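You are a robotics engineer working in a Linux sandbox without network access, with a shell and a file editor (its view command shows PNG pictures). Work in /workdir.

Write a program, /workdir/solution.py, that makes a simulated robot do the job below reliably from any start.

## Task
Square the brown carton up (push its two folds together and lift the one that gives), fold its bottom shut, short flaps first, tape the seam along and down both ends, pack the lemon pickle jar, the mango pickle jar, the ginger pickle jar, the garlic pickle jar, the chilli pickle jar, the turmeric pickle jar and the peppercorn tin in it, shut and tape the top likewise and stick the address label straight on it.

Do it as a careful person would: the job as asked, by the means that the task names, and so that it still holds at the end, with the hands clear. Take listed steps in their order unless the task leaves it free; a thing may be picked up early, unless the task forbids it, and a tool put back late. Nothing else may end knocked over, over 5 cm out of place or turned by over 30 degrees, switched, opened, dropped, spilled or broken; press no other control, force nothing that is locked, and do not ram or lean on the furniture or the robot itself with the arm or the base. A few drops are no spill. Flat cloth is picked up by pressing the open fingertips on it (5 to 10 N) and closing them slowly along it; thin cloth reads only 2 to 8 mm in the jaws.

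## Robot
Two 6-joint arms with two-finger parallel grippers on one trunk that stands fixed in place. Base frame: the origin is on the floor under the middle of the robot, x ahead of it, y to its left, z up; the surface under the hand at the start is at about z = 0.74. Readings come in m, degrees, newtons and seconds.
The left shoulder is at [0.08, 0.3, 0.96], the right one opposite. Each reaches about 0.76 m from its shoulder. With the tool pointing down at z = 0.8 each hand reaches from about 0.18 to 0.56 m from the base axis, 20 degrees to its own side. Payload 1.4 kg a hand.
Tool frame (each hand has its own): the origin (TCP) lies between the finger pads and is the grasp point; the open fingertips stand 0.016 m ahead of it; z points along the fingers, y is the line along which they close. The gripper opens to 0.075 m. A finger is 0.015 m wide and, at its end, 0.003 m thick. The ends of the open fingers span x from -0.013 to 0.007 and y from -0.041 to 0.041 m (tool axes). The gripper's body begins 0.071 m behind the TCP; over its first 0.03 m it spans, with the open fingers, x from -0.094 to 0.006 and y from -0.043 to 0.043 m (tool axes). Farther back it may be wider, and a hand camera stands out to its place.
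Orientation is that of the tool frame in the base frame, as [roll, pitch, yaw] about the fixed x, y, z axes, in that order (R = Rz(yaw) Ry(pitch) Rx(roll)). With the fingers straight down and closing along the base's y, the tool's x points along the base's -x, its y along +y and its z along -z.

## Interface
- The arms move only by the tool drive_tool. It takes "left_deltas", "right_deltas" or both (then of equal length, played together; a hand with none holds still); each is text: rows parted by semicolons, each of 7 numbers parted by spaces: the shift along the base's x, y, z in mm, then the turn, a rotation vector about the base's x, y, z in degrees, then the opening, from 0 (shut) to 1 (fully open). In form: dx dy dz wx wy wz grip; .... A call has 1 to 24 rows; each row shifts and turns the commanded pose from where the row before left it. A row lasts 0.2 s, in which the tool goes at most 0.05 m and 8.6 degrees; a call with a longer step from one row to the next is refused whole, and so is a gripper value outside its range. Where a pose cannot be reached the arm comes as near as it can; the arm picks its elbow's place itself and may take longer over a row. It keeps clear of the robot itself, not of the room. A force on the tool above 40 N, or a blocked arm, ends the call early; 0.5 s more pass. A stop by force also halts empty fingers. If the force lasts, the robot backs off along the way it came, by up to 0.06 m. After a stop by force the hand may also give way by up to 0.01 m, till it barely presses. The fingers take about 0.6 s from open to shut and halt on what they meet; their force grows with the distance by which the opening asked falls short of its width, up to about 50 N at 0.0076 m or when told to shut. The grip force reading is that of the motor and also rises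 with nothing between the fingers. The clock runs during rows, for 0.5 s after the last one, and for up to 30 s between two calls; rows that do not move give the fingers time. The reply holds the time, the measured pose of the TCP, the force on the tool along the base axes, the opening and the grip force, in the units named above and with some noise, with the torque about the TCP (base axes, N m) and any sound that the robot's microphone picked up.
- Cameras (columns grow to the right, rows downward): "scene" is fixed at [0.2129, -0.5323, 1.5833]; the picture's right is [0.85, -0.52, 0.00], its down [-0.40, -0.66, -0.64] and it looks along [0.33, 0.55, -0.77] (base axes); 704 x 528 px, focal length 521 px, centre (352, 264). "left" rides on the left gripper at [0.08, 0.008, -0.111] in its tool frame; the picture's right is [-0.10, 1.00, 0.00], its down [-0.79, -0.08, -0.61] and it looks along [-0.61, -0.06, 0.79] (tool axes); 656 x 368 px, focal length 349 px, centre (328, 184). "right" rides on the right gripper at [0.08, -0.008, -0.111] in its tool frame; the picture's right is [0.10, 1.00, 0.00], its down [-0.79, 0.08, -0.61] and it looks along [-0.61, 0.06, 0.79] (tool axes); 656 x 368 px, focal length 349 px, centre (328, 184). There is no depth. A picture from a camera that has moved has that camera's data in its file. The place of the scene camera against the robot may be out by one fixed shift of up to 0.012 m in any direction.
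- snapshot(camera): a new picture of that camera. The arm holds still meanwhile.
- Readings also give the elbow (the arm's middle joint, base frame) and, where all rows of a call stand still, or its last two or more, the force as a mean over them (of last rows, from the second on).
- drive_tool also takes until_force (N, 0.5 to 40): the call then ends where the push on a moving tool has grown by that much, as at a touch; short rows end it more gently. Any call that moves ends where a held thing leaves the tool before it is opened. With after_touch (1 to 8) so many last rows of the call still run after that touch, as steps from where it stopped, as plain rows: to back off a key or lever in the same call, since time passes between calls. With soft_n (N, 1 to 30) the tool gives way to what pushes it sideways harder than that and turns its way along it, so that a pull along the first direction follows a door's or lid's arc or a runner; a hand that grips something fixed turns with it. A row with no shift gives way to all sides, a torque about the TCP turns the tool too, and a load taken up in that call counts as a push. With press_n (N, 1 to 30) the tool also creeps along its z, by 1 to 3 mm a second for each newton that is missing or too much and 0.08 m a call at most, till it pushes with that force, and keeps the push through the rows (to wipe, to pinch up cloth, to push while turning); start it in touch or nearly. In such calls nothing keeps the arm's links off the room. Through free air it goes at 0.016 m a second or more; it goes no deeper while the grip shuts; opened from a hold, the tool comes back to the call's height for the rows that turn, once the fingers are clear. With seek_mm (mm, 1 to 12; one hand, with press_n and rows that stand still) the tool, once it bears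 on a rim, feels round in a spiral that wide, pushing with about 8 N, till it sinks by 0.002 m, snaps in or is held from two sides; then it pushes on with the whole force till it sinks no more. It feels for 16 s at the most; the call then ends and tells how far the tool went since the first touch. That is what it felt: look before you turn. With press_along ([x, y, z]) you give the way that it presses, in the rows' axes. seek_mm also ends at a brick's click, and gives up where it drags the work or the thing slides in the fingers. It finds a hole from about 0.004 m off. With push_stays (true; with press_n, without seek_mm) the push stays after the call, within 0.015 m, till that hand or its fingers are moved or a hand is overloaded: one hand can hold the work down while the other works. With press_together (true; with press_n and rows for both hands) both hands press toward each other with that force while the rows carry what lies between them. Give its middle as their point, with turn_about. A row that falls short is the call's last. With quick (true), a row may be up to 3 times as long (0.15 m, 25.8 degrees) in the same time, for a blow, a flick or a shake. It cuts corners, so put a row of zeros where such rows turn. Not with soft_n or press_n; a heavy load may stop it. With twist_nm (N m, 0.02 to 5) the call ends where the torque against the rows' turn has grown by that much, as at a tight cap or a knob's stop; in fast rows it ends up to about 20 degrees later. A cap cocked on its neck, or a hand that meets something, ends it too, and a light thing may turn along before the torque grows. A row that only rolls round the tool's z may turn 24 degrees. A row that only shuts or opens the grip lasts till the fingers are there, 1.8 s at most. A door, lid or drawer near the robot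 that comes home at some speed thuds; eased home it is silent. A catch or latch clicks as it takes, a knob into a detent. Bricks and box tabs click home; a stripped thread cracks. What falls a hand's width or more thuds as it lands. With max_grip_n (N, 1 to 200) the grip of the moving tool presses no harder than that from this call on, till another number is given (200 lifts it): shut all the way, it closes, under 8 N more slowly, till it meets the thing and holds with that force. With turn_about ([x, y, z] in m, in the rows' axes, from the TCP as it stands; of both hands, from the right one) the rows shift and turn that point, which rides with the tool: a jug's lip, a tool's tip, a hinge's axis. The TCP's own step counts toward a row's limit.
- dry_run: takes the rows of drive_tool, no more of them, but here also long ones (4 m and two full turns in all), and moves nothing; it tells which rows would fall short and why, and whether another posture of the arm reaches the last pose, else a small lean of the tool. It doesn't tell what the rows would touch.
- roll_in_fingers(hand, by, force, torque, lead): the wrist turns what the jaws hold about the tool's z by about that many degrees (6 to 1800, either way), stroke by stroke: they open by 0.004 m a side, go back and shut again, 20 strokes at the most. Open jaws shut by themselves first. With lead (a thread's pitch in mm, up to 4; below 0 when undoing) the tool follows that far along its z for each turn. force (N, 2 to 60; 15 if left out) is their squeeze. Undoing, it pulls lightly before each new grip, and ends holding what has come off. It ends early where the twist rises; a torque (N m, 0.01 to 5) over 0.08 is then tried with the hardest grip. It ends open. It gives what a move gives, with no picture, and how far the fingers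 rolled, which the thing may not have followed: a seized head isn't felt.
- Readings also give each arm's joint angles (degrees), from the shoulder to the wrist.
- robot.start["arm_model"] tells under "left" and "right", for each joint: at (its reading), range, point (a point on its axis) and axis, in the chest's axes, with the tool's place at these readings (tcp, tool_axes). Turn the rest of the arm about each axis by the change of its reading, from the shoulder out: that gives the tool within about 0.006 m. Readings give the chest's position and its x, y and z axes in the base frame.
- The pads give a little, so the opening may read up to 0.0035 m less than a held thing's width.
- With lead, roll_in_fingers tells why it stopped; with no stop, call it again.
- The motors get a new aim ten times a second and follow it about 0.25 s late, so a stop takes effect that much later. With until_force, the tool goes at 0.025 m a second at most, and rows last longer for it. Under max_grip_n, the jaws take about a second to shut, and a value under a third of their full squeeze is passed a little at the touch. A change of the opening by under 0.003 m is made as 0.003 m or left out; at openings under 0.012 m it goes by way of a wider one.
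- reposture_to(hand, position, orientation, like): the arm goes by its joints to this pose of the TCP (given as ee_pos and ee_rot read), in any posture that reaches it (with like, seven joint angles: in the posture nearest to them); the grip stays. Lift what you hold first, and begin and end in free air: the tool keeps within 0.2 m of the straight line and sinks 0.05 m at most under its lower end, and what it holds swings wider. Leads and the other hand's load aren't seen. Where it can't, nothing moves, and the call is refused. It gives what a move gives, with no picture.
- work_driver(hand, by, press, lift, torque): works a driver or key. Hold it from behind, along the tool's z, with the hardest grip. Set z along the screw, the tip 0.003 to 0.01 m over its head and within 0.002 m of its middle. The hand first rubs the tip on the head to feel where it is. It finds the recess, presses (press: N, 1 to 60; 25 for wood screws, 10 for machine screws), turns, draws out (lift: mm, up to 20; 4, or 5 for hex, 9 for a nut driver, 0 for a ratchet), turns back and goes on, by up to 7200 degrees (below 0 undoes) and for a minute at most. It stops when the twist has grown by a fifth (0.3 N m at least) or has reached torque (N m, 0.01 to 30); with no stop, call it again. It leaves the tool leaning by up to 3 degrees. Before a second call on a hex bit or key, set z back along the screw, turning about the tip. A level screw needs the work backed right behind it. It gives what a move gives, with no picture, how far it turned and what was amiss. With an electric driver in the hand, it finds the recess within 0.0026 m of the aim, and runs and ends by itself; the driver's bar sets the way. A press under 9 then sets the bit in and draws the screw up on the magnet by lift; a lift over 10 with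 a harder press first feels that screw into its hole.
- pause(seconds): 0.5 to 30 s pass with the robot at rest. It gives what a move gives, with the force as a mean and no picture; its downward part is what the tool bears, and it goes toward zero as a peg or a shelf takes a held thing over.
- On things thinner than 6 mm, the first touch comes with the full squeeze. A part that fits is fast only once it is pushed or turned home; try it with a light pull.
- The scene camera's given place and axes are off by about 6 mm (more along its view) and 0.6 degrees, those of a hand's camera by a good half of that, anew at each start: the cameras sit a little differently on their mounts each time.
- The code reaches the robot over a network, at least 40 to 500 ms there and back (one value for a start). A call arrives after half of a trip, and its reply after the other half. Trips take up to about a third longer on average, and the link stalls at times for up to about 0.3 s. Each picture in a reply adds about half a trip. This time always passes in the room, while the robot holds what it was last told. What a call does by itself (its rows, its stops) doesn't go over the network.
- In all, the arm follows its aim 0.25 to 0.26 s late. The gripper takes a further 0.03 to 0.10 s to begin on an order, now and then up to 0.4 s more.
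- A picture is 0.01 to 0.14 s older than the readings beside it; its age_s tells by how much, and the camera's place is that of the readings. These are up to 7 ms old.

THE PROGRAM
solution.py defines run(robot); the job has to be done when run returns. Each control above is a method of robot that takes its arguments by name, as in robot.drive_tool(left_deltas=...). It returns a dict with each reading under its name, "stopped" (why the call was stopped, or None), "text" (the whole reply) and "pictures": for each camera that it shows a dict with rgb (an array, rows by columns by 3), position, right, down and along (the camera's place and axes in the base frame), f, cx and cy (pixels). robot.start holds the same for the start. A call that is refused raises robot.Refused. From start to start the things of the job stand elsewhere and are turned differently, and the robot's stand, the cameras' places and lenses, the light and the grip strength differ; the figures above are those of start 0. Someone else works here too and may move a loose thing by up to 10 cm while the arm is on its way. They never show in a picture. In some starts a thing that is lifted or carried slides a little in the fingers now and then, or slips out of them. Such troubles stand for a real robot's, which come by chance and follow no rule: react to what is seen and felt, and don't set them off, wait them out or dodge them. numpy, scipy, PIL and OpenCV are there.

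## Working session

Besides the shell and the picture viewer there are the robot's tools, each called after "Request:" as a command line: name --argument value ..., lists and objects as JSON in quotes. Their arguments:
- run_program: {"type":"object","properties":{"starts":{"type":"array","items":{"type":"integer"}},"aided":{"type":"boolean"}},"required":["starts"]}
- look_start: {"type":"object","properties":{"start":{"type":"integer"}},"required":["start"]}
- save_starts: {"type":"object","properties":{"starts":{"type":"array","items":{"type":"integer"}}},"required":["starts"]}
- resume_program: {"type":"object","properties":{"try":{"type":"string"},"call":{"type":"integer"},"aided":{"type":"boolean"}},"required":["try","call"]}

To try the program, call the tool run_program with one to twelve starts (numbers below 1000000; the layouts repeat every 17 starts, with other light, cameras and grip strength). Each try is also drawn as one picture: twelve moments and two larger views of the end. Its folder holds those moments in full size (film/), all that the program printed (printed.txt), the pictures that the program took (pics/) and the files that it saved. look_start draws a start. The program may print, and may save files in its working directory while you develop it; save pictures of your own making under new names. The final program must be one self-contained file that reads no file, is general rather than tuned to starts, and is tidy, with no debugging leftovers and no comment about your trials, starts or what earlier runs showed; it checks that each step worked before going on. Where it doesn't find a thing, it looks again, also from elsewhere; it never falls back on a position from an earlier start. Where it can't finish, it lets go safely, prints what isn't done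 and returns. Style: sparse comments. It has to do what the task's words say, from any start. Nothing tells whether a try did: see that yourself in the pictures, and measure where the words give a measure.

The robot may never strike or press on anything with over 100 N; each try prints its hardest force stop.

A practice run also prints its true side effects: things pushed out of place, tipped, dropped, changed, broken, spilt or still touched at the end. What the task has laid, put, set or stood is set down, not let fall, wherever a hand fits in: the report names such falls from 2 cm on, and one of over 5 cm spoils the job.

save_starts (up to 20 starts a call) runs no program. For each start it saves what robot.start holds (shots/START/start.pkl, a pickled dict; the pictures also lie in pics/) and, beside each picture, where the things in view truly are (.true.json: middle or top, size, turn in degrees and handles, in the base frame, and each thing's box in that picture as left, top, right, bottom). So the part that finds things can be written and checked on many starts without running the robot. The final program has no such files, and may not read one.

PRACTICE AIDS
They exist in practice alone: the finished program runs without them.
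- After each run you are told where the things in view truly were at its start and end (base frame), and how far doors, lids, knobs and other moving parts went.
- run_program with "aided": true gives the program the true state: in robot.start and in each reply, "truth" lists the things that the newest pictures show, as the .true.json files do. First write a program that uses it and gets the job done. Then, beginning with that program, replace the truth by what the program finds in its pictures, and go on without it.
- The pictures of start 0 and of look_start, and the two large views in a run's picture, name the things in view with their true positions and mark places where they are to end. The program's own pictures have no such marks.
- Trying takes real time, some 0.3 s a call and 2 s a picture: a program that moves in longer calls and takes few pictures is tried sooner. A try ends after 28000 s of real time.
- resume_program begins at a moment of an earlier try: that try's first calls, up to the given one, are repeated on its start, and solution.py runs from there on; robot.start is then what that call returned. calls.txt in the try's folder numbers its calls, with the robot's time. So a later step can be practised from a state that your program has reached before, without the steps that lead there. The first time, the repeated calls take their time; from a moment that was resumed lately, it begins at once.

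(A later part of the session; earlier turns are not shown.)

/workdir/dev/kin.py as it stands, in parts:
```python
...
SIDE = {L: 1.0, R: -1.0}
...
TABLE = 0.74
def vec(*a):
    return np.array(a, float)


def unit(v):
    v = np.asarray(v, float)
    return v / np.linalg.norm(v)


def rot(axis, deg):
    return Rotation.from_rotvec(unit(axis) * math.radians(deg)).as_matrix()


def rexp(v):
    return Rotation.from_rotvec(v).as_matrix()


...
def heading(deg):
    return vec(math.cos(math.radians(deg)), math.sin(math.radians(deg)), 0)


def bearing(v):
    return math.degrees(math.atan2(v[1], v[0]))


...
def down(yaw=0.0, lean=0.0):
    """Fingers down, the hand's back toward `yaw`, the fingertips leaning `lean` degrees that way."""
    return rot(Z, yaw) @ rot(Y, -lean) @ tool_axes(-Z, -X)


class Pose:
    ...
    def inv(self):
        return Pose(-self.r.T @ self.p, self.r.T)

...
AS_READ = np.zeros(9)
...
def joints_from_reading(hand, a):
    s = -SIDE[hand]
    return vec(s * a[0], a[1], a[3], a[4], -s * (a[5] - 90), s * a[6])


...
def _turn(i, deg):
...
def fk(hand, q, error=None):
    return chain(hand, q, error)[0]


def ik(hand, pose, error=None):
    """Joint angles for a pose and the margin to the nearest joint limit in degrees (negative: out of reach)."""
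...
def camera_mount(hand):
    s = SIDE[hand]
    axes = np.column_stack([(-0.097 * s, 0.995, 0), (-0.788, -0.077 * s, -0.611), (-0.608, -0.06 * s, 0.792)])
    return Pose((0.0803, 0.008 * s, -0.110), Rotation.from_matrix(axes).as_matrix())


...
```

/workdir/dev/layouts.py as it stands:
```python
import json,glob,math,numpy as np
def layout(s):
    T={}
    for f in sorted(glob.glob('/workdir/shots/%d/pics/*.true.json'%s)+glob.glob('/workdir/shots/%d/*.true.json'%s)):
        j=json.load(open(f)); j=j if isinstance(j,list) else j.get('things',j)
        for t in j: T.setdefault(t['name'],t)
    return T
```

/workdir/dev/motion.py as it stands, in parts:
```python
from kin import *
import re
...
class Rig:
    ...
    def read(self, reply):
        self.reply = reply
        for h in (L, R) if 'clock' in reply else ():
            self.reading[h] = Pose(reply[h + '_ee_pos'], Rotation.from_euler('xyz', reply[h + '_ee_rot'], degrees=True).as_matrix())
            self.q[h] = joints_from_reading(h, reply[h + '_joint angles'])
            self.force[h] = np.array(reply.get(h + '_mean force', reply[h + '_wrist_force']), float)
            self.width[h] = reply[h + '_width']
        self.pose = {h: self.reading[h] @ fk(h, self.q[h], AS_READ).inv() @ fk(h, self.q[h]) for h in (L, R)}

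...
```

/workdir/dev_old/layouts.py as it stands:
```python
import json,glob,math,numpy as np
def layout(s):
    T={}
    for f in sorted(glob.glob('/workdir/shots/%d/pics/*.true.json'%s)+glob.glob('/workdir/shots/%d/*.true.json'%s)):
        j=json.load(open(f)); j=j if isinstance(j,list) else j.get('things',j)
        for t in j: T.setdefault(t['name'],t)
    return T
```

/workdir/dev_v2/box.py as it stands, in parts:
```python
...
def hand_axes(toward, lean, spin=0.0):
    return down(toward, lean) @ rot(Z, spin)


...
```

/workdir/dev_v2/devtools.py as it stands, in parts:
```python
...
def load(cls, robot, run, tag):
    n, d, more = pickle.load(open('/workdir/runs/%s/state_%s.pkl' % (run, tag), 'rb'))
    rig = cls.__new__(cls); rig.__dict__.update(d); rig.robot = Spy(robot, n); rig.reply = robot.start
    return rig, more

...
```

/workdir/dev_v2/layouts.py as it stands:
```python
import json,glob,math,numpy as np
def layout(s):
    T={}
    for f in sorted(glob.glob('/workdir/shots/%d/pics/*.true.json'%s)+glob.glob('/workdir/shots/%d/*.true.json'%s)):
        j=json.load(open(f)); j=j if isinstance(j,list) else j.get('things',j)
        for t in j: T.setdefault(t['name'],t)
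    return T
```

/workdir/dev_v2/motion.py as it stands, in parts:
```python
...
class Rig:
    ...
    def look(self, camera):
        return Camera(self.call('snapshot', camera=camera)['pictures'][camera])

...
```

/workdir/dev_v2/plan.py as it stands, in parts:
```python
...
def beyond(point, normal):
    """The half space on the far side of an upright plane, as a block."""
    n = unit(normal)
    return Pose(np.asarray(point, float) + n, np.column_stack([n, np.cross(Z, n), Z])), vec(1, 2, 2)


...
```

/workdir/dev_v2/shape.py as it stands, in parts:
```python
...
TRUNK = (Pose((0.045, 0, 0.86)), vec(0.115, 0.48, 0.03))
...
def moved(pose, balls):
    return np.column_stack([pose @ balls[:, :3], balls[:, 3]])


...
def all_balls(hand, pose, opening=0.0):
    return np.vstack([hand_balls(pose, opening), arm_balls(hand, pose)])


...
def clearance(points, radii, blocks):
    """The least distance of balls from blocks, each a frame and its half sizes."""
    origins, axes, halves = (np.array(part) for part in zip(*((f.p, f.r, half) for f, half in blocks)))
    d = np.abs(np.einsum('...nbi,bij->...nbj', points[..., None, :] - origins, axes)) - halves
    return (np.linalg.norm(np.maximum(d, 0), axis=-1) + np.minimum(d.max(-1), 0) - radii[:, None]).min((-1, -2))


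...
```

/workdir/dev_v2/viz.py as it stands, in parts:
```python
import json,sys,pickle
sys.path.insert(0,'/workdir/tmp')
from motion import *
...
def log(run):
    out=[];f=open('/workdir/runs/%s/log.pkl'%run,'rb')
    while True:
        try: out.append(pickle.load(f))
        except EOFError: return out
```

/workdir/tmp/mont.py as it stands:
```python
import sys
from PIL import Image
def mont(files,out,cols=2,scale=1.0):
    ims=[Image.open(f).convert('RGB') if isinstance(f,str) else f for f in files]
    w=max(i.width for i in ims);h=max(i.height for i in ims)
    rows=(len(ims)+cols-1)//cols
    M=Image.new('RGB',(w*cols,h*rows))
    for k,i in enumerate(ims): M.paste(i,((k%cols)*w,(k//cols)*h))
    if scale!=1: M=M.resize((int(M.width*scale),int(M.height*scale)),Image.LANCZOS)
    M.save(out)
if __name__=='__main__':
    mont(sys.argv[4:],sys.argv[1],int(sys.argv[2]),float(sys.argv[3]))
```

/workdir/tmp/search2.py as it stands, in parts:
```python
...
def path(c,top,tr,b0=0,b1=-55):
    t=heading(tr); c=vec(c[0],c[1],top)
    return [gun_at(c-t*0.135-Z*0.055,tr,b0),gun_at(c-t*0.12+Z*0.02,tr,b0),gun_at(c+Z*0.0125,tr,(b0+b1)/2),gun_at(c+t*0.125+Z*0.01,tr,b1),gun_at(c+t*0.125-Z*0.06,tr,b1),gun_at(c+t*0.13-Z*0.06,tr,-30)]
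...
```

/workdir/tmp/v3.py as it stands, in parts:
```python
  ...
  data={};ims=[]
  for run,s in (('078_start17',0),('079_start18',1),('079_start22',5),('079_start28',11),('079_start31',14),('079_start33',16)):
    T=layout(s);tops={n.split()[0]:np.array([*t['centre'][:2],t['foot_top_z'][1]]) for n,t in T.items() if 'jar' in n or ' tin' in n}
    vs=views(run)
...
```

```bash
cd /workdir; cat > dev/sight.py <<'P'
from motion import *
from shape import *
from scipy import ndimage


def sample(image, uv):
    uv = np.asarray(uv, np.float32)
    if not uv.size:
        return np.zeros(uv.shape[:-1] + image.shape[2:], image.dtype)
    flat = uv.reshape(-1, uv.shape[-2], 2)
    return cv2.remap(image, flat[..., 0], flat[..., 1], cv2.INTER_LINEAR).reshape(uv.shape[:-1] + image.shape[2:])


def plane(x0, x1, y0, y1, z, step):
    xs, ys = np.meshgrid(np.arange(x0, x1, step), np.arange(y0, y1, step), indexing='ij')
    return np.stack([xs, ys, np.full(xs.shape, z)], -1)


def ramp(value, low, high):
    return np.clip((value - low) / (high - low), 0, 1)


class View:
    """A picture, the place it was taken from, and which of its pixels the arms leave free."""

    def __init__(self, name, shot, q=None):
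        self.name, self.q, self.f, self.centre = name, q, shot['f'], vec(shot['cx'], shot['cy']) - 0.5
        axes = Rotation.from_matrix(np.column_stack([shot['right'], shot['down'], shot['along']])).as_matrix()
        self.pose = self.given = Pose(shot['position'], axes)
        self.log = np.log(cv2.GaussianBlur(shot['rgb'].astype(np.float32), (0, 0), 0.8) + 12)
        self.usable = np.ones(self.log.shape[:2], np.float32)
        if q is not None:
            self.mount = camera_mount(name)
            self.foot = self.given @ (fk(name, q, AS_READ) @ self.mount).inv()

    def correct(self, arm, lens):
        """Puts the camera where it truly was, given the errors of its arm and of its own seat."""
        pose = self.given if self.q is None else self.foot @ fk(self.name, self.q, arm) @ self.mount
        self.pose = pose @ Pose(lens[:3], rexp(lens[3:]))

    def project(self, points, pose=None):
        pose = pose or self.pose
        c = (np.asarray(points, float) - pose.p) @ pose.r
        return self.centre + self.f * c[..., :2] / np.maximum(c[..., 2:], 1e-3)

    def on_plane(self, uv, z):
        ray = self.pose.r @ np.r_[(uv - self.centre) / self.f, 1]
        return self.pose.p + ray * (z - self.pose.p[2]) / ray[2]

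    def hide_fingers(self, opening):
        mask = np.zeros(self.usable.shape, np.uint8)
        profile = ((0.001, 0.008, 0.002), (0.015, 0.014, 0.004), (0.03, 0.023, 0.009), (0.045, 0.035, 0.017), (0.06, 0.052, 0.023), (0.08, 0.08, 0.026))
        for side in (-1, 1):
            rings = [[(x, side * (opening / 2 + y), 0.018 - back) for x in (0.007, -reach) for y in (0, rib)] for back, reach, rib in profile]
            for a, b in zip(rings, rings[1:]):
                cv2.fillConvexPoly(mask, cv2.convexHull(self.project(a + b, self.mount).astype(np.int32)), 1)
        mask[int(0.84 * len(mask)):] = 1
        self.usable[cv2.dilate(mask, np.ones((9, 9), np.uint8)) > 0] = 0

    def hide(self, balls):
        for ball in balls:
            way = (ball[:3] - self.pose.p) @ self.pose.r
            if way[2] > 0.5 * np.linalg.norm(way) > ball[3]:
                size = self.f * (ball[3] + 0.006) * np.linalg.norm(way) / way[2] ** 2
                cv2.circle(self.usable, tuple(int(v) for v in self.project(ball[:3])), int(size), 0, -1)

    def table_colour(self):
        uv = self.project(plane(0.28, 0.7, -0.5, 0.45, TABLE, 0.01))
        seen = sample(self.log, uv)[sample(self.usable, uv) > 0.99]
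        grey = seen[(np.ptp(seen, axis=1) < 0.25) & (seen.mean(1) > 4.2)]
        return np.median(grey, 0) if len(grey) > 40 else None

    def balance(self, cast):
        self.log = self.log - (cast - cast.mean()).astype(np.float32)
        self.red, self.yellow = self.log[..., 0] - self.log[..., 1], self.log[..., 1] - self.log[..., 2]
        self.tan = ramp(np.minimum(self.red, self.yellow), 0.07, 0.19)


def discs(view, z, radius, area, least=0.5):
    """Level discs of one even colour: for each the share of its rim that is seen, its middle, radius and colour."""
    grid = plane(*area, z, radius / 14)
    uv = view.project(grid)
    flat, usable = sample(view.log, uv), (sample(view.usable, uv) > 0.99).astype(np.float32)
    gx, gy = (cv2.Sobel(flat, cv2.CV_32F, *d) / 8 for d in ((0, 1), (1, 0)))
    xx, xy, yy = (gx * gx).sum(2), (gx * gy).sum(2), (gy * gy).sum(2)
    ring, seen = np.zeros_like(usable), np.zeros_like(usable)
    for c, s, _ in (heading(a).tolist() for a in range(0, 180, 15)):
        across = np.maximum(xx * c * c + 2 * xy * c * s + yy * s * s, 0)
        edge = np.minimum(np.sqrt(across) - 0.5 * np.sqrt(np.maximum(xx + yy - across, 0)), 0.06) / 0.06
        edge = cv2.dilate(edge * usable, np.ones((3, 3)))
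        for reach in (-14, 14):
            back = np.float32([[1, 0, reach * s], [0, 1, reach * c]])
            ring += cv2.warpAffine(edge, back, usable.shape[::-1])
            seen += cv2.warpAffine(usable, back, usable.shape[::-1])
    core = cv2.getStructuringElement(cv2.MORPH_ELLIPSE, (21, 21)).astype(np.float32)
    rough = cv2.filter2D(np.minimum(np.sqrt(xx + yy), 0.1) * usable, -1, core) / (cv2.filter2D(usable, -1, core) + 1)
    score = cv2.GaussianBlur((ring / np.maximum(seen, 19) - 14 * rough) * usable, (0, 0), 1)
    found = [rim_of(view, point, radius) for point in grid[(score == ndimage.maximum_filter(score, 21)) & (score > 0.33)]]
    return sorted((disc for disc in found if disc[0] > least and 0.78 < disc[2] / radius < 1.2), key=lambda disc: -disc[0])


def rim_of(view, middle, radius):
    around = np.array([heading(a) for a in range(0, 360, 6)])
    radii = np.arange(0.6, 1.4, 0.02) * radius
    for _ in range(2):
        uv = view.project(middle + around[:, None] * radii[:, None])
        strip, usable = sample(view.log, uv), sample(view.usable, uv) > 0.99
        step = np.linalg.norm(ndimage.gaussian_filter1d(strip, 1.5, axis=1, order=1), axis=2) * usable
        peak = (step == ndimage.maximum_filter1d(step, 5, axis=1)) & (step > np.maximum(0.009, 0.2 * step.max(1, keepdims=True)))
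        peak[:, [0, -1]] = False
        good = peak.any(1) & usable[np.arange(len(around)), peak.argmax(1) + 1]
        if good.sum() < 20:
            return 0.0, middle, radius, None
        points, fit = (around * radii[peak.argmax(1), None])[good, :2], vec(0, 0, radius)
        for scale in np.r_[0.15, 0.1, 0.06, 0.04, [0.025] * 6] * radius:
            d = np.linalg.norm(points - fit[:2], axis=1)
            weight = 1 / (1 + ((d - fit[2]) / scale) ** 2)
            rows = np.vstack([np.column_stack([(points - fit[:2]) / d[:, None], np.ones(len(d))]) * weight[:, None], 0.3 * np.eye(3)])
            fit += np.linalg.lstsq(rows, np.r_[(d - fit[2]) * weight, 0, 0, 0.3 * (radius - fit[2])], rcond=None)[0]
        middle = middle + vec(*fit[:2], 0)
    pixel = np.linalg.norm(middle - view.pose.p) / view.f
    share = np.sum(np.abs(d - fit[2]) < max(0.035 * radius, 0.8 * pixel)) / len(around)
    return share, middle, fit[2], np.median(strip[good, :6].reshape(-1, 3), 0)


def silhouette(view, solids, shrink=1):
    """The pixels that convex pieces, each given by its corners, would cover."""
    mask = np.zeros((len(view.usable) // shrink, view.usable.shape[1] // shrink), np.uint8)
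    for corners in solids:
        if ((corners - view.pose.p) @ view.pose.r[:, 2]).min() > 0.01:
            uv = np.clip((view.project(corners) + 0.5) / shrink - 0.5, -3000, 3000)
            cv2.fillConvexPoly(mask, cv2.convexHull(np.round(uv * 16).astype(np.int32)), 1, cv2.LINE_8, 4)
    return mask


def outline_match(view, quads, reach):
    """Pairs the outline of flat pieces with the carton's edge in the picture; returns a function giving the misses in pixels."""
    mask, corners = silhouette(view, quads), view.project(quads)
    pieces, weights, normals = [], [], []
    for k, i in np.ndindex(len(quads), 4):
        along = corners[k, i - 1] - corners[k, i]
        normal = vec(along[1], -along[0]) / (np.linalg.norm(along) + 1e-9)
        for t in np.linspace(0, 1, 2 + int(np.linalg.norm(quads[k, i - 1] - quads[k, i]) / 0.015))[1:-1]:
            pieces.append(k)
            weights.append(np.eye(4)[i] * t + np.eye(4)[i - 1] * (1 - t))
            normals.append(normal * np.sign(normal @ (corners[k, i] - corners[k].mean(0))))
    pieces, weights, normals = np.array(pieces), np.array(weights), np.array(normals)
    uv = view.project(np.einsum('ni,nij->nj', weights, quads[pieces]))
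    offsets = np.arange(-reach - 5, reach + 5.1, 0.5)
    at = uv[:, None] + normals[:, None] * offsets[:, None]
    fall = -7.5 * ndimage.gaussian_filter1d(sample(view.tan, at), 3, axis=1, order=1)
    fall *= (ndimage.minimum_filter1d(sample(view.usable, at), 9, axis=1) > 0.99) & (np.abs(offsets) <= reach)
    best = np.arange(len(uv)), (fall * np.exp(-0.5 * (offsets / reach) ** 2)).argmax(1)
    keep = (fall[best] > 0.45) & (sample(mask, uv + 2 * normals) == 0)
    pieces, weights, normals, uv = pieces[keep], weights[keep], normals[keep], at[best][keep]
    return lambda moved: ((view.project(np.einsum('ni,nij->nj', weights, moved[pieces])) - uv) * normals).sum(1)
P
cat > tmp/pick.py <<'P'
import sys; sys.path.insert(0,'/workdir/dev')
from sight import *
from box import hand_axes
from plan import beyond
from layouts import layout
np.set_printoptions(precision=2,suppress=True,linewidth=160)
rnd=np.random.default_rng(1)
shot=dict(rgb=np.zeros((368,656,3),np.uint8),f=348.7,cx=328,cy=184,right=X,down=Y,along=Z,position=(0,0,0))
V={}
for h in (L,R): V[h]=View(h,shot,np.zeros(6)+20);V[h].hide_fingers(0);V[h].usable=cv2.erode(V[h].usable,np.ones((25,25)),borderValue=0,borderType=cv2.BORDER_CONSTANT)
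blocks=[(Pose((0.85,0,0.9)),vec(0.25,1,0.17)),beyond((0,0.47,0),Y),TRUNK]
LAY=[]
for s in (0,1,2,7,13,16):
    T=layout(s);c=T['brown carton'];u=heading(c['yaw']+180);F=Pose(vec(*c['centre'])-0.08*u,rot(Z,c['yaw']+180))
    J=[vec(*t['centre'][:2],0.81) for n,t in T.items() if 'jar' in n or ' tin' in n]+[vec(0.47,-0.38,0.795)]
    E=[(F@vec(x,y*0.128,0),F.r[:,1]) for x in np.linspace(-0.17,0.17,8) for y in (-1,1)]+[(F@vec(x*0.19,y,0),F.r[:,0]) for y in np.linspace(-0.11,0.11,5) for x in (-1,1)]
    LAY.append((np.array(J),np.array([e[0] for e in E]),np.array([e[1] for e in E]),F))
N=30+16+3
cells=plane(0.22,0.71,-0.1,0.49,0.81,0.03).reshape(-1,3); cells=cells[(cells[:,1]>0.12)|(cells[:,0]>0.52)]
cellsR=np.vstack([plane(0.62,0.8,-0.45,-0.24,0.815,0.03).reshape(-1,3),plane(0.25,0.6,-0.5,-0.3,0.79,0.04).reshape(-1,3)])
def err(h,v):
    e=np.r_[v[:6],0,0,0];q0=ik(h,Pose((0.35,0.2*SIDE[h],0.9),down(0)),AS_READ)[0];return np.r_[v[:6],v[6:9]-fk(h,q0,e).p+fk(h,q0,AS_READ).p]
SIG=np.r_[0.45,0.5,0.7,2,1.5,2.7,[0.003]*3,[0.0015]*3,[0.005]*3]
def cams(h,q):
    out=[]
    for k in range(-1,15):
        v=np.zeros(15)
        if k>=0: v[k]=SIG[k]*0.01
        out.append(fk(h,q,err(h,v))@camera_mount(h)@Pose(v[9:12],rexp(v[12:])))
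    return out
def seen(h,pose,P):
    ray=P-pose.p;d=np.linalg.norm(ray,axis=1);return (sample(V[h].usable,V[h].project(P,pose))>0.99)&(ray[:,2]/d<-0.55)&(d<0.62)
def info(h,q):
    C=cams(h,q);o=0 if h==L else 15;out=[];pr=V[h].project
    for J,E,Nn,F in LAY:
        rows=[]
        for i in np.flatnonzero(seen(h,C[0],J)):
            r=np.zeros((2,N));u0=pr(J[i],C[0])
            for k in range(15): r[:,o+k]=(pr(J[i],C[k+1])-u0)*100
            for k in range(2): r[:,30+2*i+k]=(pr(J[i]+np.eye(3)[k]*1e-4,C[0])-u0)*10
            rows+=list(r)
        for i in np.flatnonzero(seen(h,C[0],E)):
            u0=pr(E[i],C[0]);t=unit(pr(E[i]+np.cross(Z,Nn[i])*1e-3,C[0])-u0);n=vec(t[1],-t[0]);r=np.zeros(N)
            for k in range(15): r[o+k]=(pr(E[i],C[k+1])-u0)@n*100
            for k,d in enumerate((X,Y,np.cross(Z,E[i]-F.p)*10)): r[46+k]=(pr(E[i]+d*1e-4,C[0])-u0)@n*10
            rows.append(r*0.6)
        if not rows: out.append(np.zeros((N,N)));continue
        A=np.array(rows);B=A[:,o:o+6]*(vec(.08,.08,.1,.2,.2,.2)/SIG[:6]);out.append(A.T@np.linalg.solve(np.eye(len(A))*0.8+B@B.T,A))
    return np.array(out),seen(h,C[0],cells),seen(h,C[0],cellsR)
cand={L:[],R:[]}
for h in (L,R):
    while len(cand[h])<350:
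        p=vec(rnd.integers(5,11)*0.05,rnd.integers(0,9)*0.05 if h==L else rnd.integers(-9,2)*0.05,rnd.integers(19,23)*0.05);a=(int(rnd.integers(-12,12)*15),int(rnd.integers(0,4)*15),int(rnd.integers(-12,12)*15))
        pose=Pose(p,hand_axes(*a));q,m=ik(h,pose)
        if m<14: continue
        b=all_balls(h,pose)
        if clearance(b[:,:3],b[:,3],blocks[:2])<0.03 or clearance(b[:-11,:3],b[:-11,3],[TRUNK])<0.04: continue
        cand[h].append((h,p,a,q)+info(h,q))
W=[]
for h in (L,R):
    for p,a in ([((0.45,0.3,0.8),(0,0,0)),((0.4,0.05,0.85),(-40,60,0)),((0.42,0.0,0.9),(-90,55,0))] if h==L else [((0.45,-0.1,0.95),(140,70,0)),((0.45,-0.3,0.8),(0,0,0)),((0.4,-0.1,0.87),(63,48,0)),((0.62,-0.3,0.82),(0,62,90))]):
        q=ik(h,Pose(p,hand_axes(*a)))[0];G=np.zeros((3,N))
        for k in range(9):
            v=np.zeros(15);v[k]=SIG[k];G[:,(0 if h==L else 15)+k]=(fk(h,q,err(h,v)).p-fk(h,q).p)*1000
        G[0,46]=G[1,47]=-1;W.append(G)
W=np.vstack(W);P0=np.diag(np.r_[np.ones(30),np.ones(19)*1e-4])
def cost(S,show=False):
    I=sum(c[4] for c in S)+P0;Cv=np.linalg.inv(I);tip=np.einsum('ij,ljk,ik->li',W,Cv,W).mean()
    ang=np.mean([Cv[:,o+k,o+k].mean()*SIG[k]**2 for o in (0,15) for k in (3,4,5)])
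    n=sum(c[5].astype(int) for c in S);m=sum(c[6].astype(int) for c in S if c[0]==R)+np.zeros(len(cellsR))
    if show: print('tip %.2f ang %.2f'%(tip**0.5,ang**0.5),np.bincount(n),np.bincount(m.astype(int)))
    return tip+5*ang+6*np.mean(0.35**n)+4*np.mean(0.35**m)
S=[cand[h][k] for h in (L,R) for k in range(5)]
for it in range(3):
    for i in range(10): S[i]=min(cand[S[i][0]],key=lambda c:cost(S[:i]+[c]+S[i+1:]))
    cost(S,True)
for c in sorted(S,key=lambda c:(c[0],c[3][5])): print(c[0],c[1],c[2],np.round(c[3]))
P
time python tmp/pick.py
```

```text
tip 1.54 ang 0.40 [ 7 52 62 79 47  5] [ 3 30 41 27]
tip 1.54 ang 0.40 [ 1 58 55 79 58  1] [ 1 27 45 28]
tip 1.54 ang 0.40 [ 1 58 55 79 58  1] [ 1 27 45 28]
left [0.35 0.15 1.05] (15, 30, -60) [ -31.   -9.  100.   66.   21. -102.]
left [0.45 0.2  0.95] (-90, 45, -180) [  7.  32.  88.  66. -45. -80.]
left [0.35 0.15 1.1 ] (-60, 45, -75) [ -7.  -6.  94.  60. -34. -32.]
left [0.4  0.35 1.  ] (60, 15, 105) [-3. 15. 85. 73. 13. 43.]
left [0.3  0.1  1.05] (15, 45, 165) [-68.  -3. 109.  66.  45.  85.]
right [ 0.5  -0.35  1.  ] (-60, 30, -165) [  9.  24.  81.  63. -28. -99.]
right [ 0.5  -0.3   1.05] (-30, 30, -60) [  9.  27.  60.  70. -18. -25.]
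right [0.4  0.   0.95] (105, 30, 150) [26. 37. 73. 64. 29. 73.]
right [ 0.4  -0.35  0.95] (45, 45, 150) [-34.   9. 120.  40.  44.  76.]
right [ 0.3  -0.15  1.05] (15, 30, 75) [ 27. -22. 112.  60.  -6.  85.]
real	0m18.533s
user	0m18.395s
sys	0m0.144s
```

```bash
cd /workdir; cat > tmp/v1.py <<'P'
import sys,glob,time,json,pickle,os
sys.path.insert(0,'/workdir/dev');sys.path.insert(0,'/workdir/tmp')
from sight import *
from layouts import layout
from PIL import Image
from mont import mont
np.set_printoptions(precision=4,suppress=True,linewidth=170)
def log(run):
    out=[];f=open('/workdir/runs/%s/log.pkl'%run,'rb')
    while True:
        try: out.append(pickle.load(f))
        except EOFError: return out
def shot(path):
    path=path.replace('.png','');j=json.load(open(path+'.json'));j['rgb']=np.array(Image.open(path+'.png').convert('RGB'));return j
def views(run):
    out=[];last=None;k=0
    fs=sorted(f for f in glob.glob('/workdir/runs/%s/pics/*.png'%run) if '/000_' not in f)
    for n,name,a,r in log(run):
        if 'clock' in r: last=r
        if name=='snapshot':
            s=shot(fs[k]);k+=1;h=a['camera'];Q={x:joints_from_reading(x,last[x+'_joint angles']) for x in (L,R)}
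            c=View(h,s,Q.get(h));c.truth={t['name']:t for t in r.get('truth',[])};c.file=fs[k-1];c.n=n;c.rgb=s['rgb']
            if h!='scene': c.hide_fingers(last[h+'_width'])
            for x in (L,R):
                if x!=h: c.hide(all_balls(x,fk(x,Q[x]),last[x+'_width']))
            out.append(c)
    return out
RUNS=(('078_start17',0),('079_start18',1),('079_start22',5),('079_start28',11),('079_start31',14),('079_start33',16))
def tops(s): return {n:np.array([*t['centre'][:2],t['foot_top_z'][1]]) for n,t in layout(s).items() if 'jar' in n or ' tin' in n}
P
cat > tmp/v2.py <<'P'
from v1 import *
rows=[];tan=[]
for run,s in RUNS:
    T=tops(s);vs=views(run)
    cast={h:np.median([c-c.mean() for c in (v.table_colour() for v in vs if v.name==h) if c is not None],0) for h in (L,R,'scene')}
    print(run,cast)
    for c in vs:
        c.balance(cast[c.name]);w=c.table_colour()
        if w is None: continue
        for sc,m,r,col in discs(c,0.81,0.0226,(0.15,0.8,-0.2,0.58)):
            uv=c.project(m);d={n:np.linalg.norm(c.project(p)-uv) for n,p in T.items()};n=min(d,key=d.get)
            lin=np.exp(2.2*(col-w.mean()));a,b=lin[0]-lin[1],lin[1]-lin[2]
            rows.append((n if d[n]<36 else 'x',bearing((a,b)),np.log(np.hypot(a,b)),col.mean()-w.mean(),r*1000,np.hypot(col[0]-col[1],col[1]-col[2])))
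for n in list(T)+['x']:
    a=np.array([r[1:] for r in rows if r[0]==n])
    print(n[:7],len(a),np.round(np.percentile(a,[0,10,50,90,100],axis=0).T,2).tolist())
P
cd tmp; time python v2.py
```

```text
078_start17 {'left': array([ 0.0121,  0.037 , -0.0493], dtype=float32), 'right': array([ 0.0828,  0.0223, -0.1045], dtype=float32), 'scene': array([ 0.0326,  0.0206, -0.0532], dtype=float32)}
079_start18 {'left': array([ 0.0472,  0.0178, -0.0636], dtype=float32), 'right': array([-0.0014,  0.0214, -0.0197], dtype=float32), 'scene': array([-0.0043,  0.0287, -0.0244], dtype=float32)}
079_start22 {'left': array([ 0.0318,  0.0314, -0.0634], dtype=float32), 'right': array([ 0.0175,  0.0387, -0.0549], dtype=float32), 'scene': array([-0.0153,  0.0374, -0.0221], dtype=float32)}
079_start28 {'left': array([-0.0278,  0.0285, -0.0004], dtype=float32), 'right': array([-0.036 ,  0.0365, -0.0005], dtype=float32), 'scene': array([-0.0476,  0.028 ,  0.0196], dtype=float32)}
079_start31 {'left': array([ 0.0568,  0.0345, -0.0922], dtype=float32), 'right': array([-0.0216,  0.0509, -0.0293], dtype=float32), 'scene': array([ 0.0289,  0.0372, -0.066 ], dtype=float32)}
079_start33 {'left': array([ 0.016 ,  0.026 , -0.0411], dtype=float32), 'right': array([ 0.0028,  0.0229, -0.0255], dtype=float32), 'scene': array([ 0.0115,  0.0114, -0.023 ], dtype=float32)}
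lemon p 31 [[55.2, 63.94, 65.86, 66.67, 67.35], [-1.01, -0.04, 0.38, 0.59, 0.88], [-0.41, -0.33, -0.2, 0.01, 0.27], [19.74, 21.12, 22.42, 23.01, 23.8], [0.35, 0.51, 1.34, 1.43, 1.47]]
mango p 30 [[128.16, 131.34, 132.54, 134.5, 140.17], [-2.1, -1.2, -0.84, -0.54, -0.34], [-1.21, -0.87, -0.74, -0.45, -0.23], [20.89, 21.63, 22.81, 23.74, 24.36], [0.2, 0.57, 0.82, 0.89, 0.9]]
ginger  35 [[6.71, 16.77, 18.15, 19.08, 19.73], [-2.74, -1.62, -1.01, -0.65, -0.17], [-1.4, -0.9, -0.66, -0.51, -0.1], [20.1, 21.62, 22.63, 23.26, 24.38], [0.2, 0.44, 0.56, 0.62, 0.63]]
garlic  36 [[-26.07, -23.75, -11.31, -4.01, 11.17], [-2.68, -2.43, -2.16, -1.92, -1.68], [0.11, 0.2, 0.29, 0.39, 0.53], [20.39, 21.61, 23.14, 24.67, 26.98], [0.02, 0.02, 0.03, 0.03, 0.03]]
chilli  33 [[0.34, 0.68, 0.78, 0.91, 1.01], [-0.65, -0.01, 0.17, 0.35, 0.51], [-0.99, -0.82, -0.72, -0.62, -0.49], [19.55, 21.25, 22.26, 23.47, 24.21], [1.04, 1.11, 1.21, 1.27, 1.28]]
turmeri 26 [[14.73, 14.97, 15.43, 16.18, 17.02], [-0.76, -0.03, 0.27, 0.63, 0.75], [-0.89, -0.59, -0.49, -0.36, 0.02], [19.74, 20.45, 22.17, 23.0, 24.3], [0.67, 0.89, 1.12, 1.19, 1.23]]
pepperc 38 [[-26.49, 20.53, 34.93, 48.91, 65.07], [-3.81, -3.65, -3.16, -2.71, -2.55], [-0.51, -0.48, -0.39, -0.21, -0.13], [18.31, 18.77, 20.03, 21.13, 21.36], [0.02, 0.03, 0.04, 0.06, 0.08]]
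x 5 [[2.32, 13.51, 31.91, 34.67, 35.34], [-2.27, -2.19, -2.03, -1.53, -1.51], [-0.3, -0.28, -0.15, 0.06, 0.15], [20.0, 20.03, 20.96, 21.66, 21.78], [0.03, 0.05, 0.08, 0.18, 0.18]]
real	0m14.572s
user	0m16.348s
sys	0m1.195s
```

```bash
cd /workdir; cat >> dev/sight.py <<'P'


def cover(views, shade, model, start, steps, spread, shrink=2):
    """Moves a model till its pieces cover the most pixels of their shade and the fewest others.

    Returns its values, the share of covered pixels that have the shade, and how many were seen."""
    start, spread = np.array(start, float), np.asarray(spread, float)
    images = []
    for view in views:
        size = (view.usable.shape[1] // shrink, len(view.usable) // shrink)
        images.append([cv2.resize(a, size, interpolation=cv2.INTER_AREA) for a in ((shade(view) - 0.5) * view.usable, view.usable)])

    def total(v, which):
        solids = model(v)
        return sum(float(np.vdot(image[which], silhouette(view, solids, shrink))) for view, image in zip(views, images))

    def merit(v):
        return total(v, 0) - 2.0 * np.sum(((v - start) / spread) ** 2)

    v, best = start, merit(start)
    for scale in (1, 0.5, 0.25, 0.1, 0.04):
        for _ in range(12):
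            before = v
            for step in np.diag(steps) * scale:
                for trial in (v + step, v - step):
                    value = merit(trial)
                    if value > best:
                        v, best = trial, value
                        break
            if v is before:
                break
            value = merit(2 * v - before)
            if value > best:
                v, best = 2 * v - before, value
    seen = total(v, 1)
    return v, 0.5 + total(v, 0) / max(seen, 1), seen * shrink ** 2
P
cat > dev/box.py <<'P'
from kin import *
HALF_L, HALF_W, WALL, FLAP = 0.11, 0.08, 0.096, 0.08
ENDS, SIDES = (X, -X), (Y, -Y)


def hand_axes(toward, lean, spin=0.0):
    return down(toward, lean) @ rot(Z, spin)


def level(x, y, z, yaw):
    return Pose((x, y, z), _turn(2, yaw))


def flap_frame(box, out, angle):
    """A flap's frame: origin mid-hinge, x along the hinge, y toward its free edge, z out of its outer face.

    The box's frame lies in the middle of its upper rim, x along the seam; `out` is the normal of the flap's wall."""
    a = math.radians(angle)
    hinge = out * (HALF_L - 0.002) - 0.004 * Z if out[0] else out * (HALF_W - 0.002)
    up, normal = Z * math.cos(a) - out * math.sin(a), out * math.cos(a) + Z * math.sin(a)
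    return box @ Pose(hinge, np.column_stack([(-out[1], out[0], 0), up, normal]))


def carton_quads(box, angles, depth, shear=0.0):
    """The corners of the four walls and the four upper flaps."""
    quads = []
    for out, angle in zip(ENDS + SIDES, angles):
        along, a = vec(-out[1], out[0], 0), math.radians(angle)
        hinge = out * HALF_L - 0.004 * Z if out[0] else out * HALF_W
        half = (HALF_W if out[0] else HALF_L) * along
        edge = hinge + (FLAP + 0.001) * (Z * math.cos(a) - out * math.sin(a))
        low = hinge * vec(1, 1, 0) - depth * Z
        quads += [(low - half, low + half, hinge + half, hinge - half), (hinge - 0.97 * half, hinge + 0.97 * half, edge + 0.97 * half, edge - 0.97 * half)]
    s = math.radians(shear)
    return box @ (np.array(quads) @ np.array([[1, 0, 0], [math.sin(s), math.cos(s), 0], [0, 0, 1]]))


def lying_quads(base, angle):
    """The carton on its side, its short walls at an angle to the table; x of `base` runs along the wall it lies on."""
    a = math.radians(angle)
    rise = vec(math.cos(a), 0, math.sin(a)) * -2 * HALF_W * vec(1, 1, -1) + 0.003 * Z
    ring = [vec(HALF_L, 0, 0.003), vec(-HALF_L, 0, 0.003), vec(-HALF_L, 0, 0.003) + rise, vec(HALF_L, 0, 0.003) + rise]
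    wide = [(WALL / 2 + FLAP + extra) * Y for extra in (0.001, -0.003) * 2]
    return base @ np.array([(p - w, p + w, q + w, q - w) for p, q, w in zip(ring, ring[1:] + ring[:1], wide)])
P
sed -i 's/^from kin import \*$/from kin import *\nfrom kin import _turn/' dev/box.py
cat > dev/eyes.py <<'P'
from sight import *
from box import *

TIN = 'peppercorn tin'
GOODS = ['lemon pickle jar', 'mango pickle jar', 'ginger pickle jar', 'garlic pickle jar', 'chilli pickle jar', 'turmeric pickle jar', TIN]
TOPS = dict({name: TABLE + 0.07 for name in GOODS}, **{TIN: TABLE + 0.052, 'reel': TABLE + 0.056})
LID_R, REEL_R = 0.0226, 0.033
# Hue, strength and purity of the coloured lids, as `lid_name` measures them.
LID_COLOURS = {GOODS[0]: (64, 0.2, 1.1), GOODS[1]: (133, -0.9, 0.7), GOODS[2]: (18, -1.1, 0.48), GOODS[4]: (1, 0.1, 1.15), GOODS[5]: (15.5, 0.25, 1.05)}
# Tool positions and `hand_axes` from which the two cameras see the whole table with the wrists turned many ways.
SURVEY = {L: [((0.35, 0.15, 1.05), (15, 30, -60)), ((0.45, 0.2, 0.95), (-90, 45, 180)), ((0.35, 0.15, 1.1), (-60, 45, -75)),
              ((0.3, 0.1, 1.05), (15, 45, 165)), ((0.4, 0.35, 1.0), (60, 15, 105))],
          R: [((0.4, 0.0, 0.95), (105, 30, 150)), ((0.3, -0.15, 1.05), (15, 30, 75)), ((0.4, -0.35, 0.95), (45, 45, 150)),
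              ((0.5, -0.3, 1.05), (-30, 30, -60)), ((0.5, -0.35, 1.0), (-60, 30, -165))]}


def lid_name(radius, colour, grey):
    """Tells the goods apart by the lid's colour against the table's; a sheen leaves the hue of linear light as it is."""
    light = np.exp(2.2 * (colour - grey))
    chroma = light[:2] - light[1:]
    purity = np.linalg.norm(colour[:2] - colour[1:])
    if purity < 0.13:
        return GOODS[3] if (colour.mean() - grey + 0.05) / 0.2 + (radius - 0.0214) / 0.0015 > 0 else TIN
    features = vec(bearing(chroma), math.log(np.linalg.norm(chroma)), purity)
    miss = {name: np.linalg.norm((features - own) / (5, 0.6, 0.3)) for name, own in LID_COLOURS.items()}
    name = min(miss, key=miss.get)
    return name if miss[name] < 3.6 else None


def lids(view, area=(0.15, 0.8, -0.2, 0.58), rise=0.0):
    """The lids in a picture, as (name, pixel)."""
    grey = view.table_colour()
    grey = 5.0 if grey is None else grey.mean()
    found = [(lid_name(radius, colour, grey), view.project(middle)) for _, middle, radius, colour in discs(view, TOPS[GOODS[0]] + rise, LID_R, area)]
    return [lid for lid in found if lid[0]]


def reels(view, area=(0.3, 0.7, -0.62, -0.15)):
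    """The red middle of the tape gun's reel, where a picture shows it."""
    return [('reel', view.project(middle)) for _, middle, _, colour in discs(view, TOPS['reel'], REEL_R, area, 0.45)
            if colour[0] - colour[1] > 0.55 and colour[1] - colour[2] < 0.3]


def arm_error(hand, v):
    """An arm's error from that of its joints and of its tool's place in the middle of its reach."""
    q = ik(hand, Pose((0.35, 0.2 * SIDE[hand], 0.9), down()), AS_READ)[0]
    return np.r_[v[:6], v[6:9] + fk(hand, q, AS_READ).p - fk(hand, q, np.r_[v[:6], 0, 0, 0]).p]


def calibrate(views):
    """Finds the errors of both arms and all cameras, the lids and the flat carton so that all pictures agree."""
    sightings = [(view, name, uv) for view in views for name, uv in lids(view) + reels(view)]
    names = sorted({name for _, name, _ in sightings})
    places = []
    for name in names:
        points = np.array([view.on_plane(uv, TOPS[name]) for view, other, uv in sightings if other == name])
        places += list(points[np.minimum(np.linalg.norm(points[:, None] - points, axis=2), 0.06).sum(1).argmin(), :2])
    arm = np.r_[0.45, 0.5, 0.7, 2, 1.5, 2.7, [0.003] * 3, [0.0015] * 3, [0.005] * 3]
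    spread = np.r_[arm, arm, [0.012] * 3, [0.008] * 3, 0.3, 0.3, 100, [0.3] * len(places)]
    start = np.r_[np.zeros(36), 0.42, 0.02, 95, places]

    def apply(v):
        errors = {L: arm_error(L, v), R: arm_error(R, v[15:])}
        lenses = {L: v[9:15], R: v[24:30], 'scene': v[30:36]}
        for view in views:
            view.correct(errors.get(view.name), lenses[view.name])
        return errors, lenses, {name: vec(*v[39 + 2 * k:41 + 2 * k], TOPS[name]) for k, name in enumerate(names)}

    def flat(v):
        return lying_quads(level(v[0], v[1], TABLE, v[2]), 2)

    def misfit(scaled, matches, soft):
        v = start + scaled * spread
        spots = apply(v)[2]
        quads = flat(v[36:39])
        misses = np.concatenate([view.project(spots[name]) - uv for view, name, uv in sightings] + [0.45 * match(quads) for match in matches])
        return np.r_[misses / (1 + (misses / soft) ** 2) ** 0.4, scaled]

    scaled = np.zeros(len(start))
    for reach, soft in ((0, 30), (0, 5), (12, 3), (5, 2)):
        v = start + scaled * spread
        apply(v)
        if reach == 12:
            v[36:39] = cover(views, lambda view: view.tan, flat, v[36:39], (0.03, 0.03, 10), (1, 1, 300), 4)[0]
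        matches = [outline_match(view, flat(v[36:39]), reach) for view in views] if reach else []
        scaled = least_squares(misfit, (v - start) / spread, args=(matches, soft), method='lm', ftol=1e-3, max_nfev=600).x
    errors, lenses, spots = apply(start + scaled * spread)
    misses = [(name, np.linalg.norm(view.project(spots[name]) - uv)) for view, name, uv in sightings]
    return errors, lenses, {name: spots[name] for name, miss in misses if miss < 4}, misses, (start + scaled * spread)[36:39]
P
cat > tmp/v5.py <<'P'
from v1 import *
from eyes import *
def ortho(c,F,x0,x1,y0,y1,res=0.0005,grid=0.02):
    from PIL import ImageDraw
    P=plane(x0,x1,y0,y1,0,res).transpose(1,0,2)[::-1];im=Image.fromarray((255*(sample(c.rgb,c.project(F@P))/255.)**0.7).astype(np.uint8));d=ImageDraw.Draw(im,'RGBA')
    for x in np.arange(np.ceil(x0/grid)*grid,x1,grid): d.line([((x-x0)/res,0),((x-x0)/res,im.height)],fill=(0,255,255,90));d.text(((x-x0)/res,0),'%d'%round(x*1000),fill=(0,0,255,255))
    for y in np.arange(np.ceil(y0/grid)*grid,y1,grid): d.line([(0,(y1-y)/res),(im.width,(y1-y)/res)],fill=(0,255,255,90));d.text((0,(y1-y)/res),'%d'%round(y*1000),fill=(0,0,255,255))
    return im
def balanced(vs):
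    cast={h:np.median([c for c in (v.table_colour() for v in vs if v.name==h) if c is not None],0) for h in {v.name for v in vs}}
    for c in vs: c.balance(cast[c.name])
    return vs
if __name__=='__main__':
  keep={}
  for run,s in RUNS:
    vs=balanced(views(run));t=time.time();errors,lenses,spots,misses,flat=calibrate(vs);T=tops(s);TT=layout(s)
    for c in vs: TT.update(c.truth)
    c=TT.get('brown carton')
    print(run,'%.1fs'%(time.time()-t),np.round(errors[L][:6],1),np.round(errors[R][:6],1),'miss',np.round(np.percentile([m for n,m in misses],[50,80,90,100]),1),len(misses))
    print('   ',[np.round((spots[n]-T[n])[:2]*1000).astype(int).tolist() if n in spots else None for n in GOODS],np.round(flat-vec(*c['centre'][:2],c['yaw']+180),3),'reel','reel' in spots and np.round(spots['reel']-TT['red tape gun']['handles'][0],3))
    keep[run]=(errors,lenses,TT)
  pickle.dump(keep,open('/workdir/tmp/keep.pkl','wb'))
P
cd tmp; time python v5.py
```

```text
078_start17 4.1s [-0.4  0.2 -0.2  2.5  2.   2.5] [ 0.3 -0.1 -0.2  0.2 -0.  -4. ] miss [  0.8   1.8   2.9 132.4] 38
    [[-3, 0], [-4, 0], [-5, -1], [-3, -1], [-2, -3], [-3, 0], [-4, -1]] [-0.002 -0.001  0.489] reel [0.129 0.025 0.027]
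079_start18 4.0s [-0.1  0.9 -0.4 -0.3 -0.1  0.3] [ 0.1 -0.3 -0.5  3.2 -0.1  0.7] miss [0.8 1.7 3.  6.3] 39
    [[-5, 3], [-3, 4], [-2, 4], [-2, 4], [-4, 2], [-5, 3], [-3, 3]] [-0.004  0.003 -0.384] reel [0.128 0.029 0.027]
079_start22 3.7s [-0.6 -0.2  0.2  2.   2.4 -0.6] [ 0.4  0.1  0.6 -2.6 -0.4  2.8] miss [0.8 1.3 1.8 4.1] 45
    [[-1, -3], [-1, -2], [0, -2], [-1, -1], [-1, -3], [-2, -3], [-1, -3]] [-0.002 -0.003  0.383] reel [0.131 0.023 0.027]
079_start28 4.1s [-0.3  0.2  0.8  0.2 -1.  -3.5] [ 0.4 -0.2 -0.4 -1.9 -1.1 -1.9] miss [  1.1   2.    2.9 261.5] 43
    [[0, 1], [2, 0], [2, 0], [0, -3], [-2, -4], [-1, -3], [0, -1]] [-0.001 -0.003 -0.012] reel [0.123 0.021 0.027]
079_start31 3.8s [ 0.   0.5 -0.2 -3.1 -0.9  3.6] [-0.1  0.   0.3  0.3  0.7  2.2] miss [  0.8   2.6   5.3 157.1] 35
    [[-2, 5], [0, 2], [-2, 5], [-3, 5], [-2, 5], [-3, 6], [-2, 2]] [-0.002  0.003  0.57 ] reel [0.13  0.029 0.027]
079_start33 4.4s [ 0.3  0.8 -0.4  0.9 -2.3 -1.6] [ 0.1  0.3  0.4 -0.9 -1.2  1.1] miss [1.  1.9 3.2 4. ] 45
    [[-2, 0], [-2, 0], [-3, -1], [0, 2], [-1, 1], [-1, 2], [-3, -2]] [-0.002 -0.001 -0.437] reel [0.126 0.025 0.027]
real	0m26.742s
user	0m28.675s
sys	0m1.225s
```

```bash
cd /workdir/tmp; cat > v6.py <<'P'
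from v5 import *
keep=pickle.load(open('/workdir/tmp/keep.pkl','rb'));ims=[];lab=[]
for run,s in RUNS:
    errors,lenses,TT=keep[run];vs=balanced(views(run))
    G=Pose(vec(*TT['red tape gun']['handles'][0][:2],0.781));l=TT['address label'];F=Pose(l['centre'],rot(Z,l['yaw']+90))
    for c in vs:
        c.correct(errors.get(c.name),lenses[c.name])
        for Fr,pts,out,ext in ((G,[(-0.05,0,0),(0.05,0,0),(0.13,0.03,0),(0.23,-0.04,0)],ims,(-0.08,0.28,-0.1,0.1,0.0006)),(F,[(-0.05,0.04,0),(-0.05,-0.04,0),(0.08,0.05,0),(0.08,-0.05,0)],lab,(-0.1,0.12,-0.1,0.1,0.0006))):
            if (sample(c.usable,c.project(Fr@np.array(pts)))>0.99).all():
                d=Fr.inv()@c.pose.p;out.append((np.hypot(d[0]-(0.05 if Fr is G else 0),d[1])/d[2],np.round(d,2),ortho(c,Fr,*ext)))
ims.sort(key=lambda x:x[0]);lab.sort(key=lambda x:x[0]);print([i[1] for i in ims[:3]],[i[1] for i in lab[:5]])
mont([i[2] for i in ims[:3]],'a.png',3);mont([i[2] for i in lab[:5]],'b.png',5);mont(['a.png','b.png'],'m.png',1)
P
python v6.py
```

```text
[array([-0.1 ,  0.09,  0.38]), array([-0.12, -0.15,  0.3 ]), array([-0.19,  0.21,  0.26])] [array([-0.4 , -0.34,  0.75]), array([-0.34, -0.72,  0.95]), array([-0.58, -0.11,  0.68]), array([-0.87, -0.15,  0.96]), array([-0.57, -0.25,  0.63])]
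```

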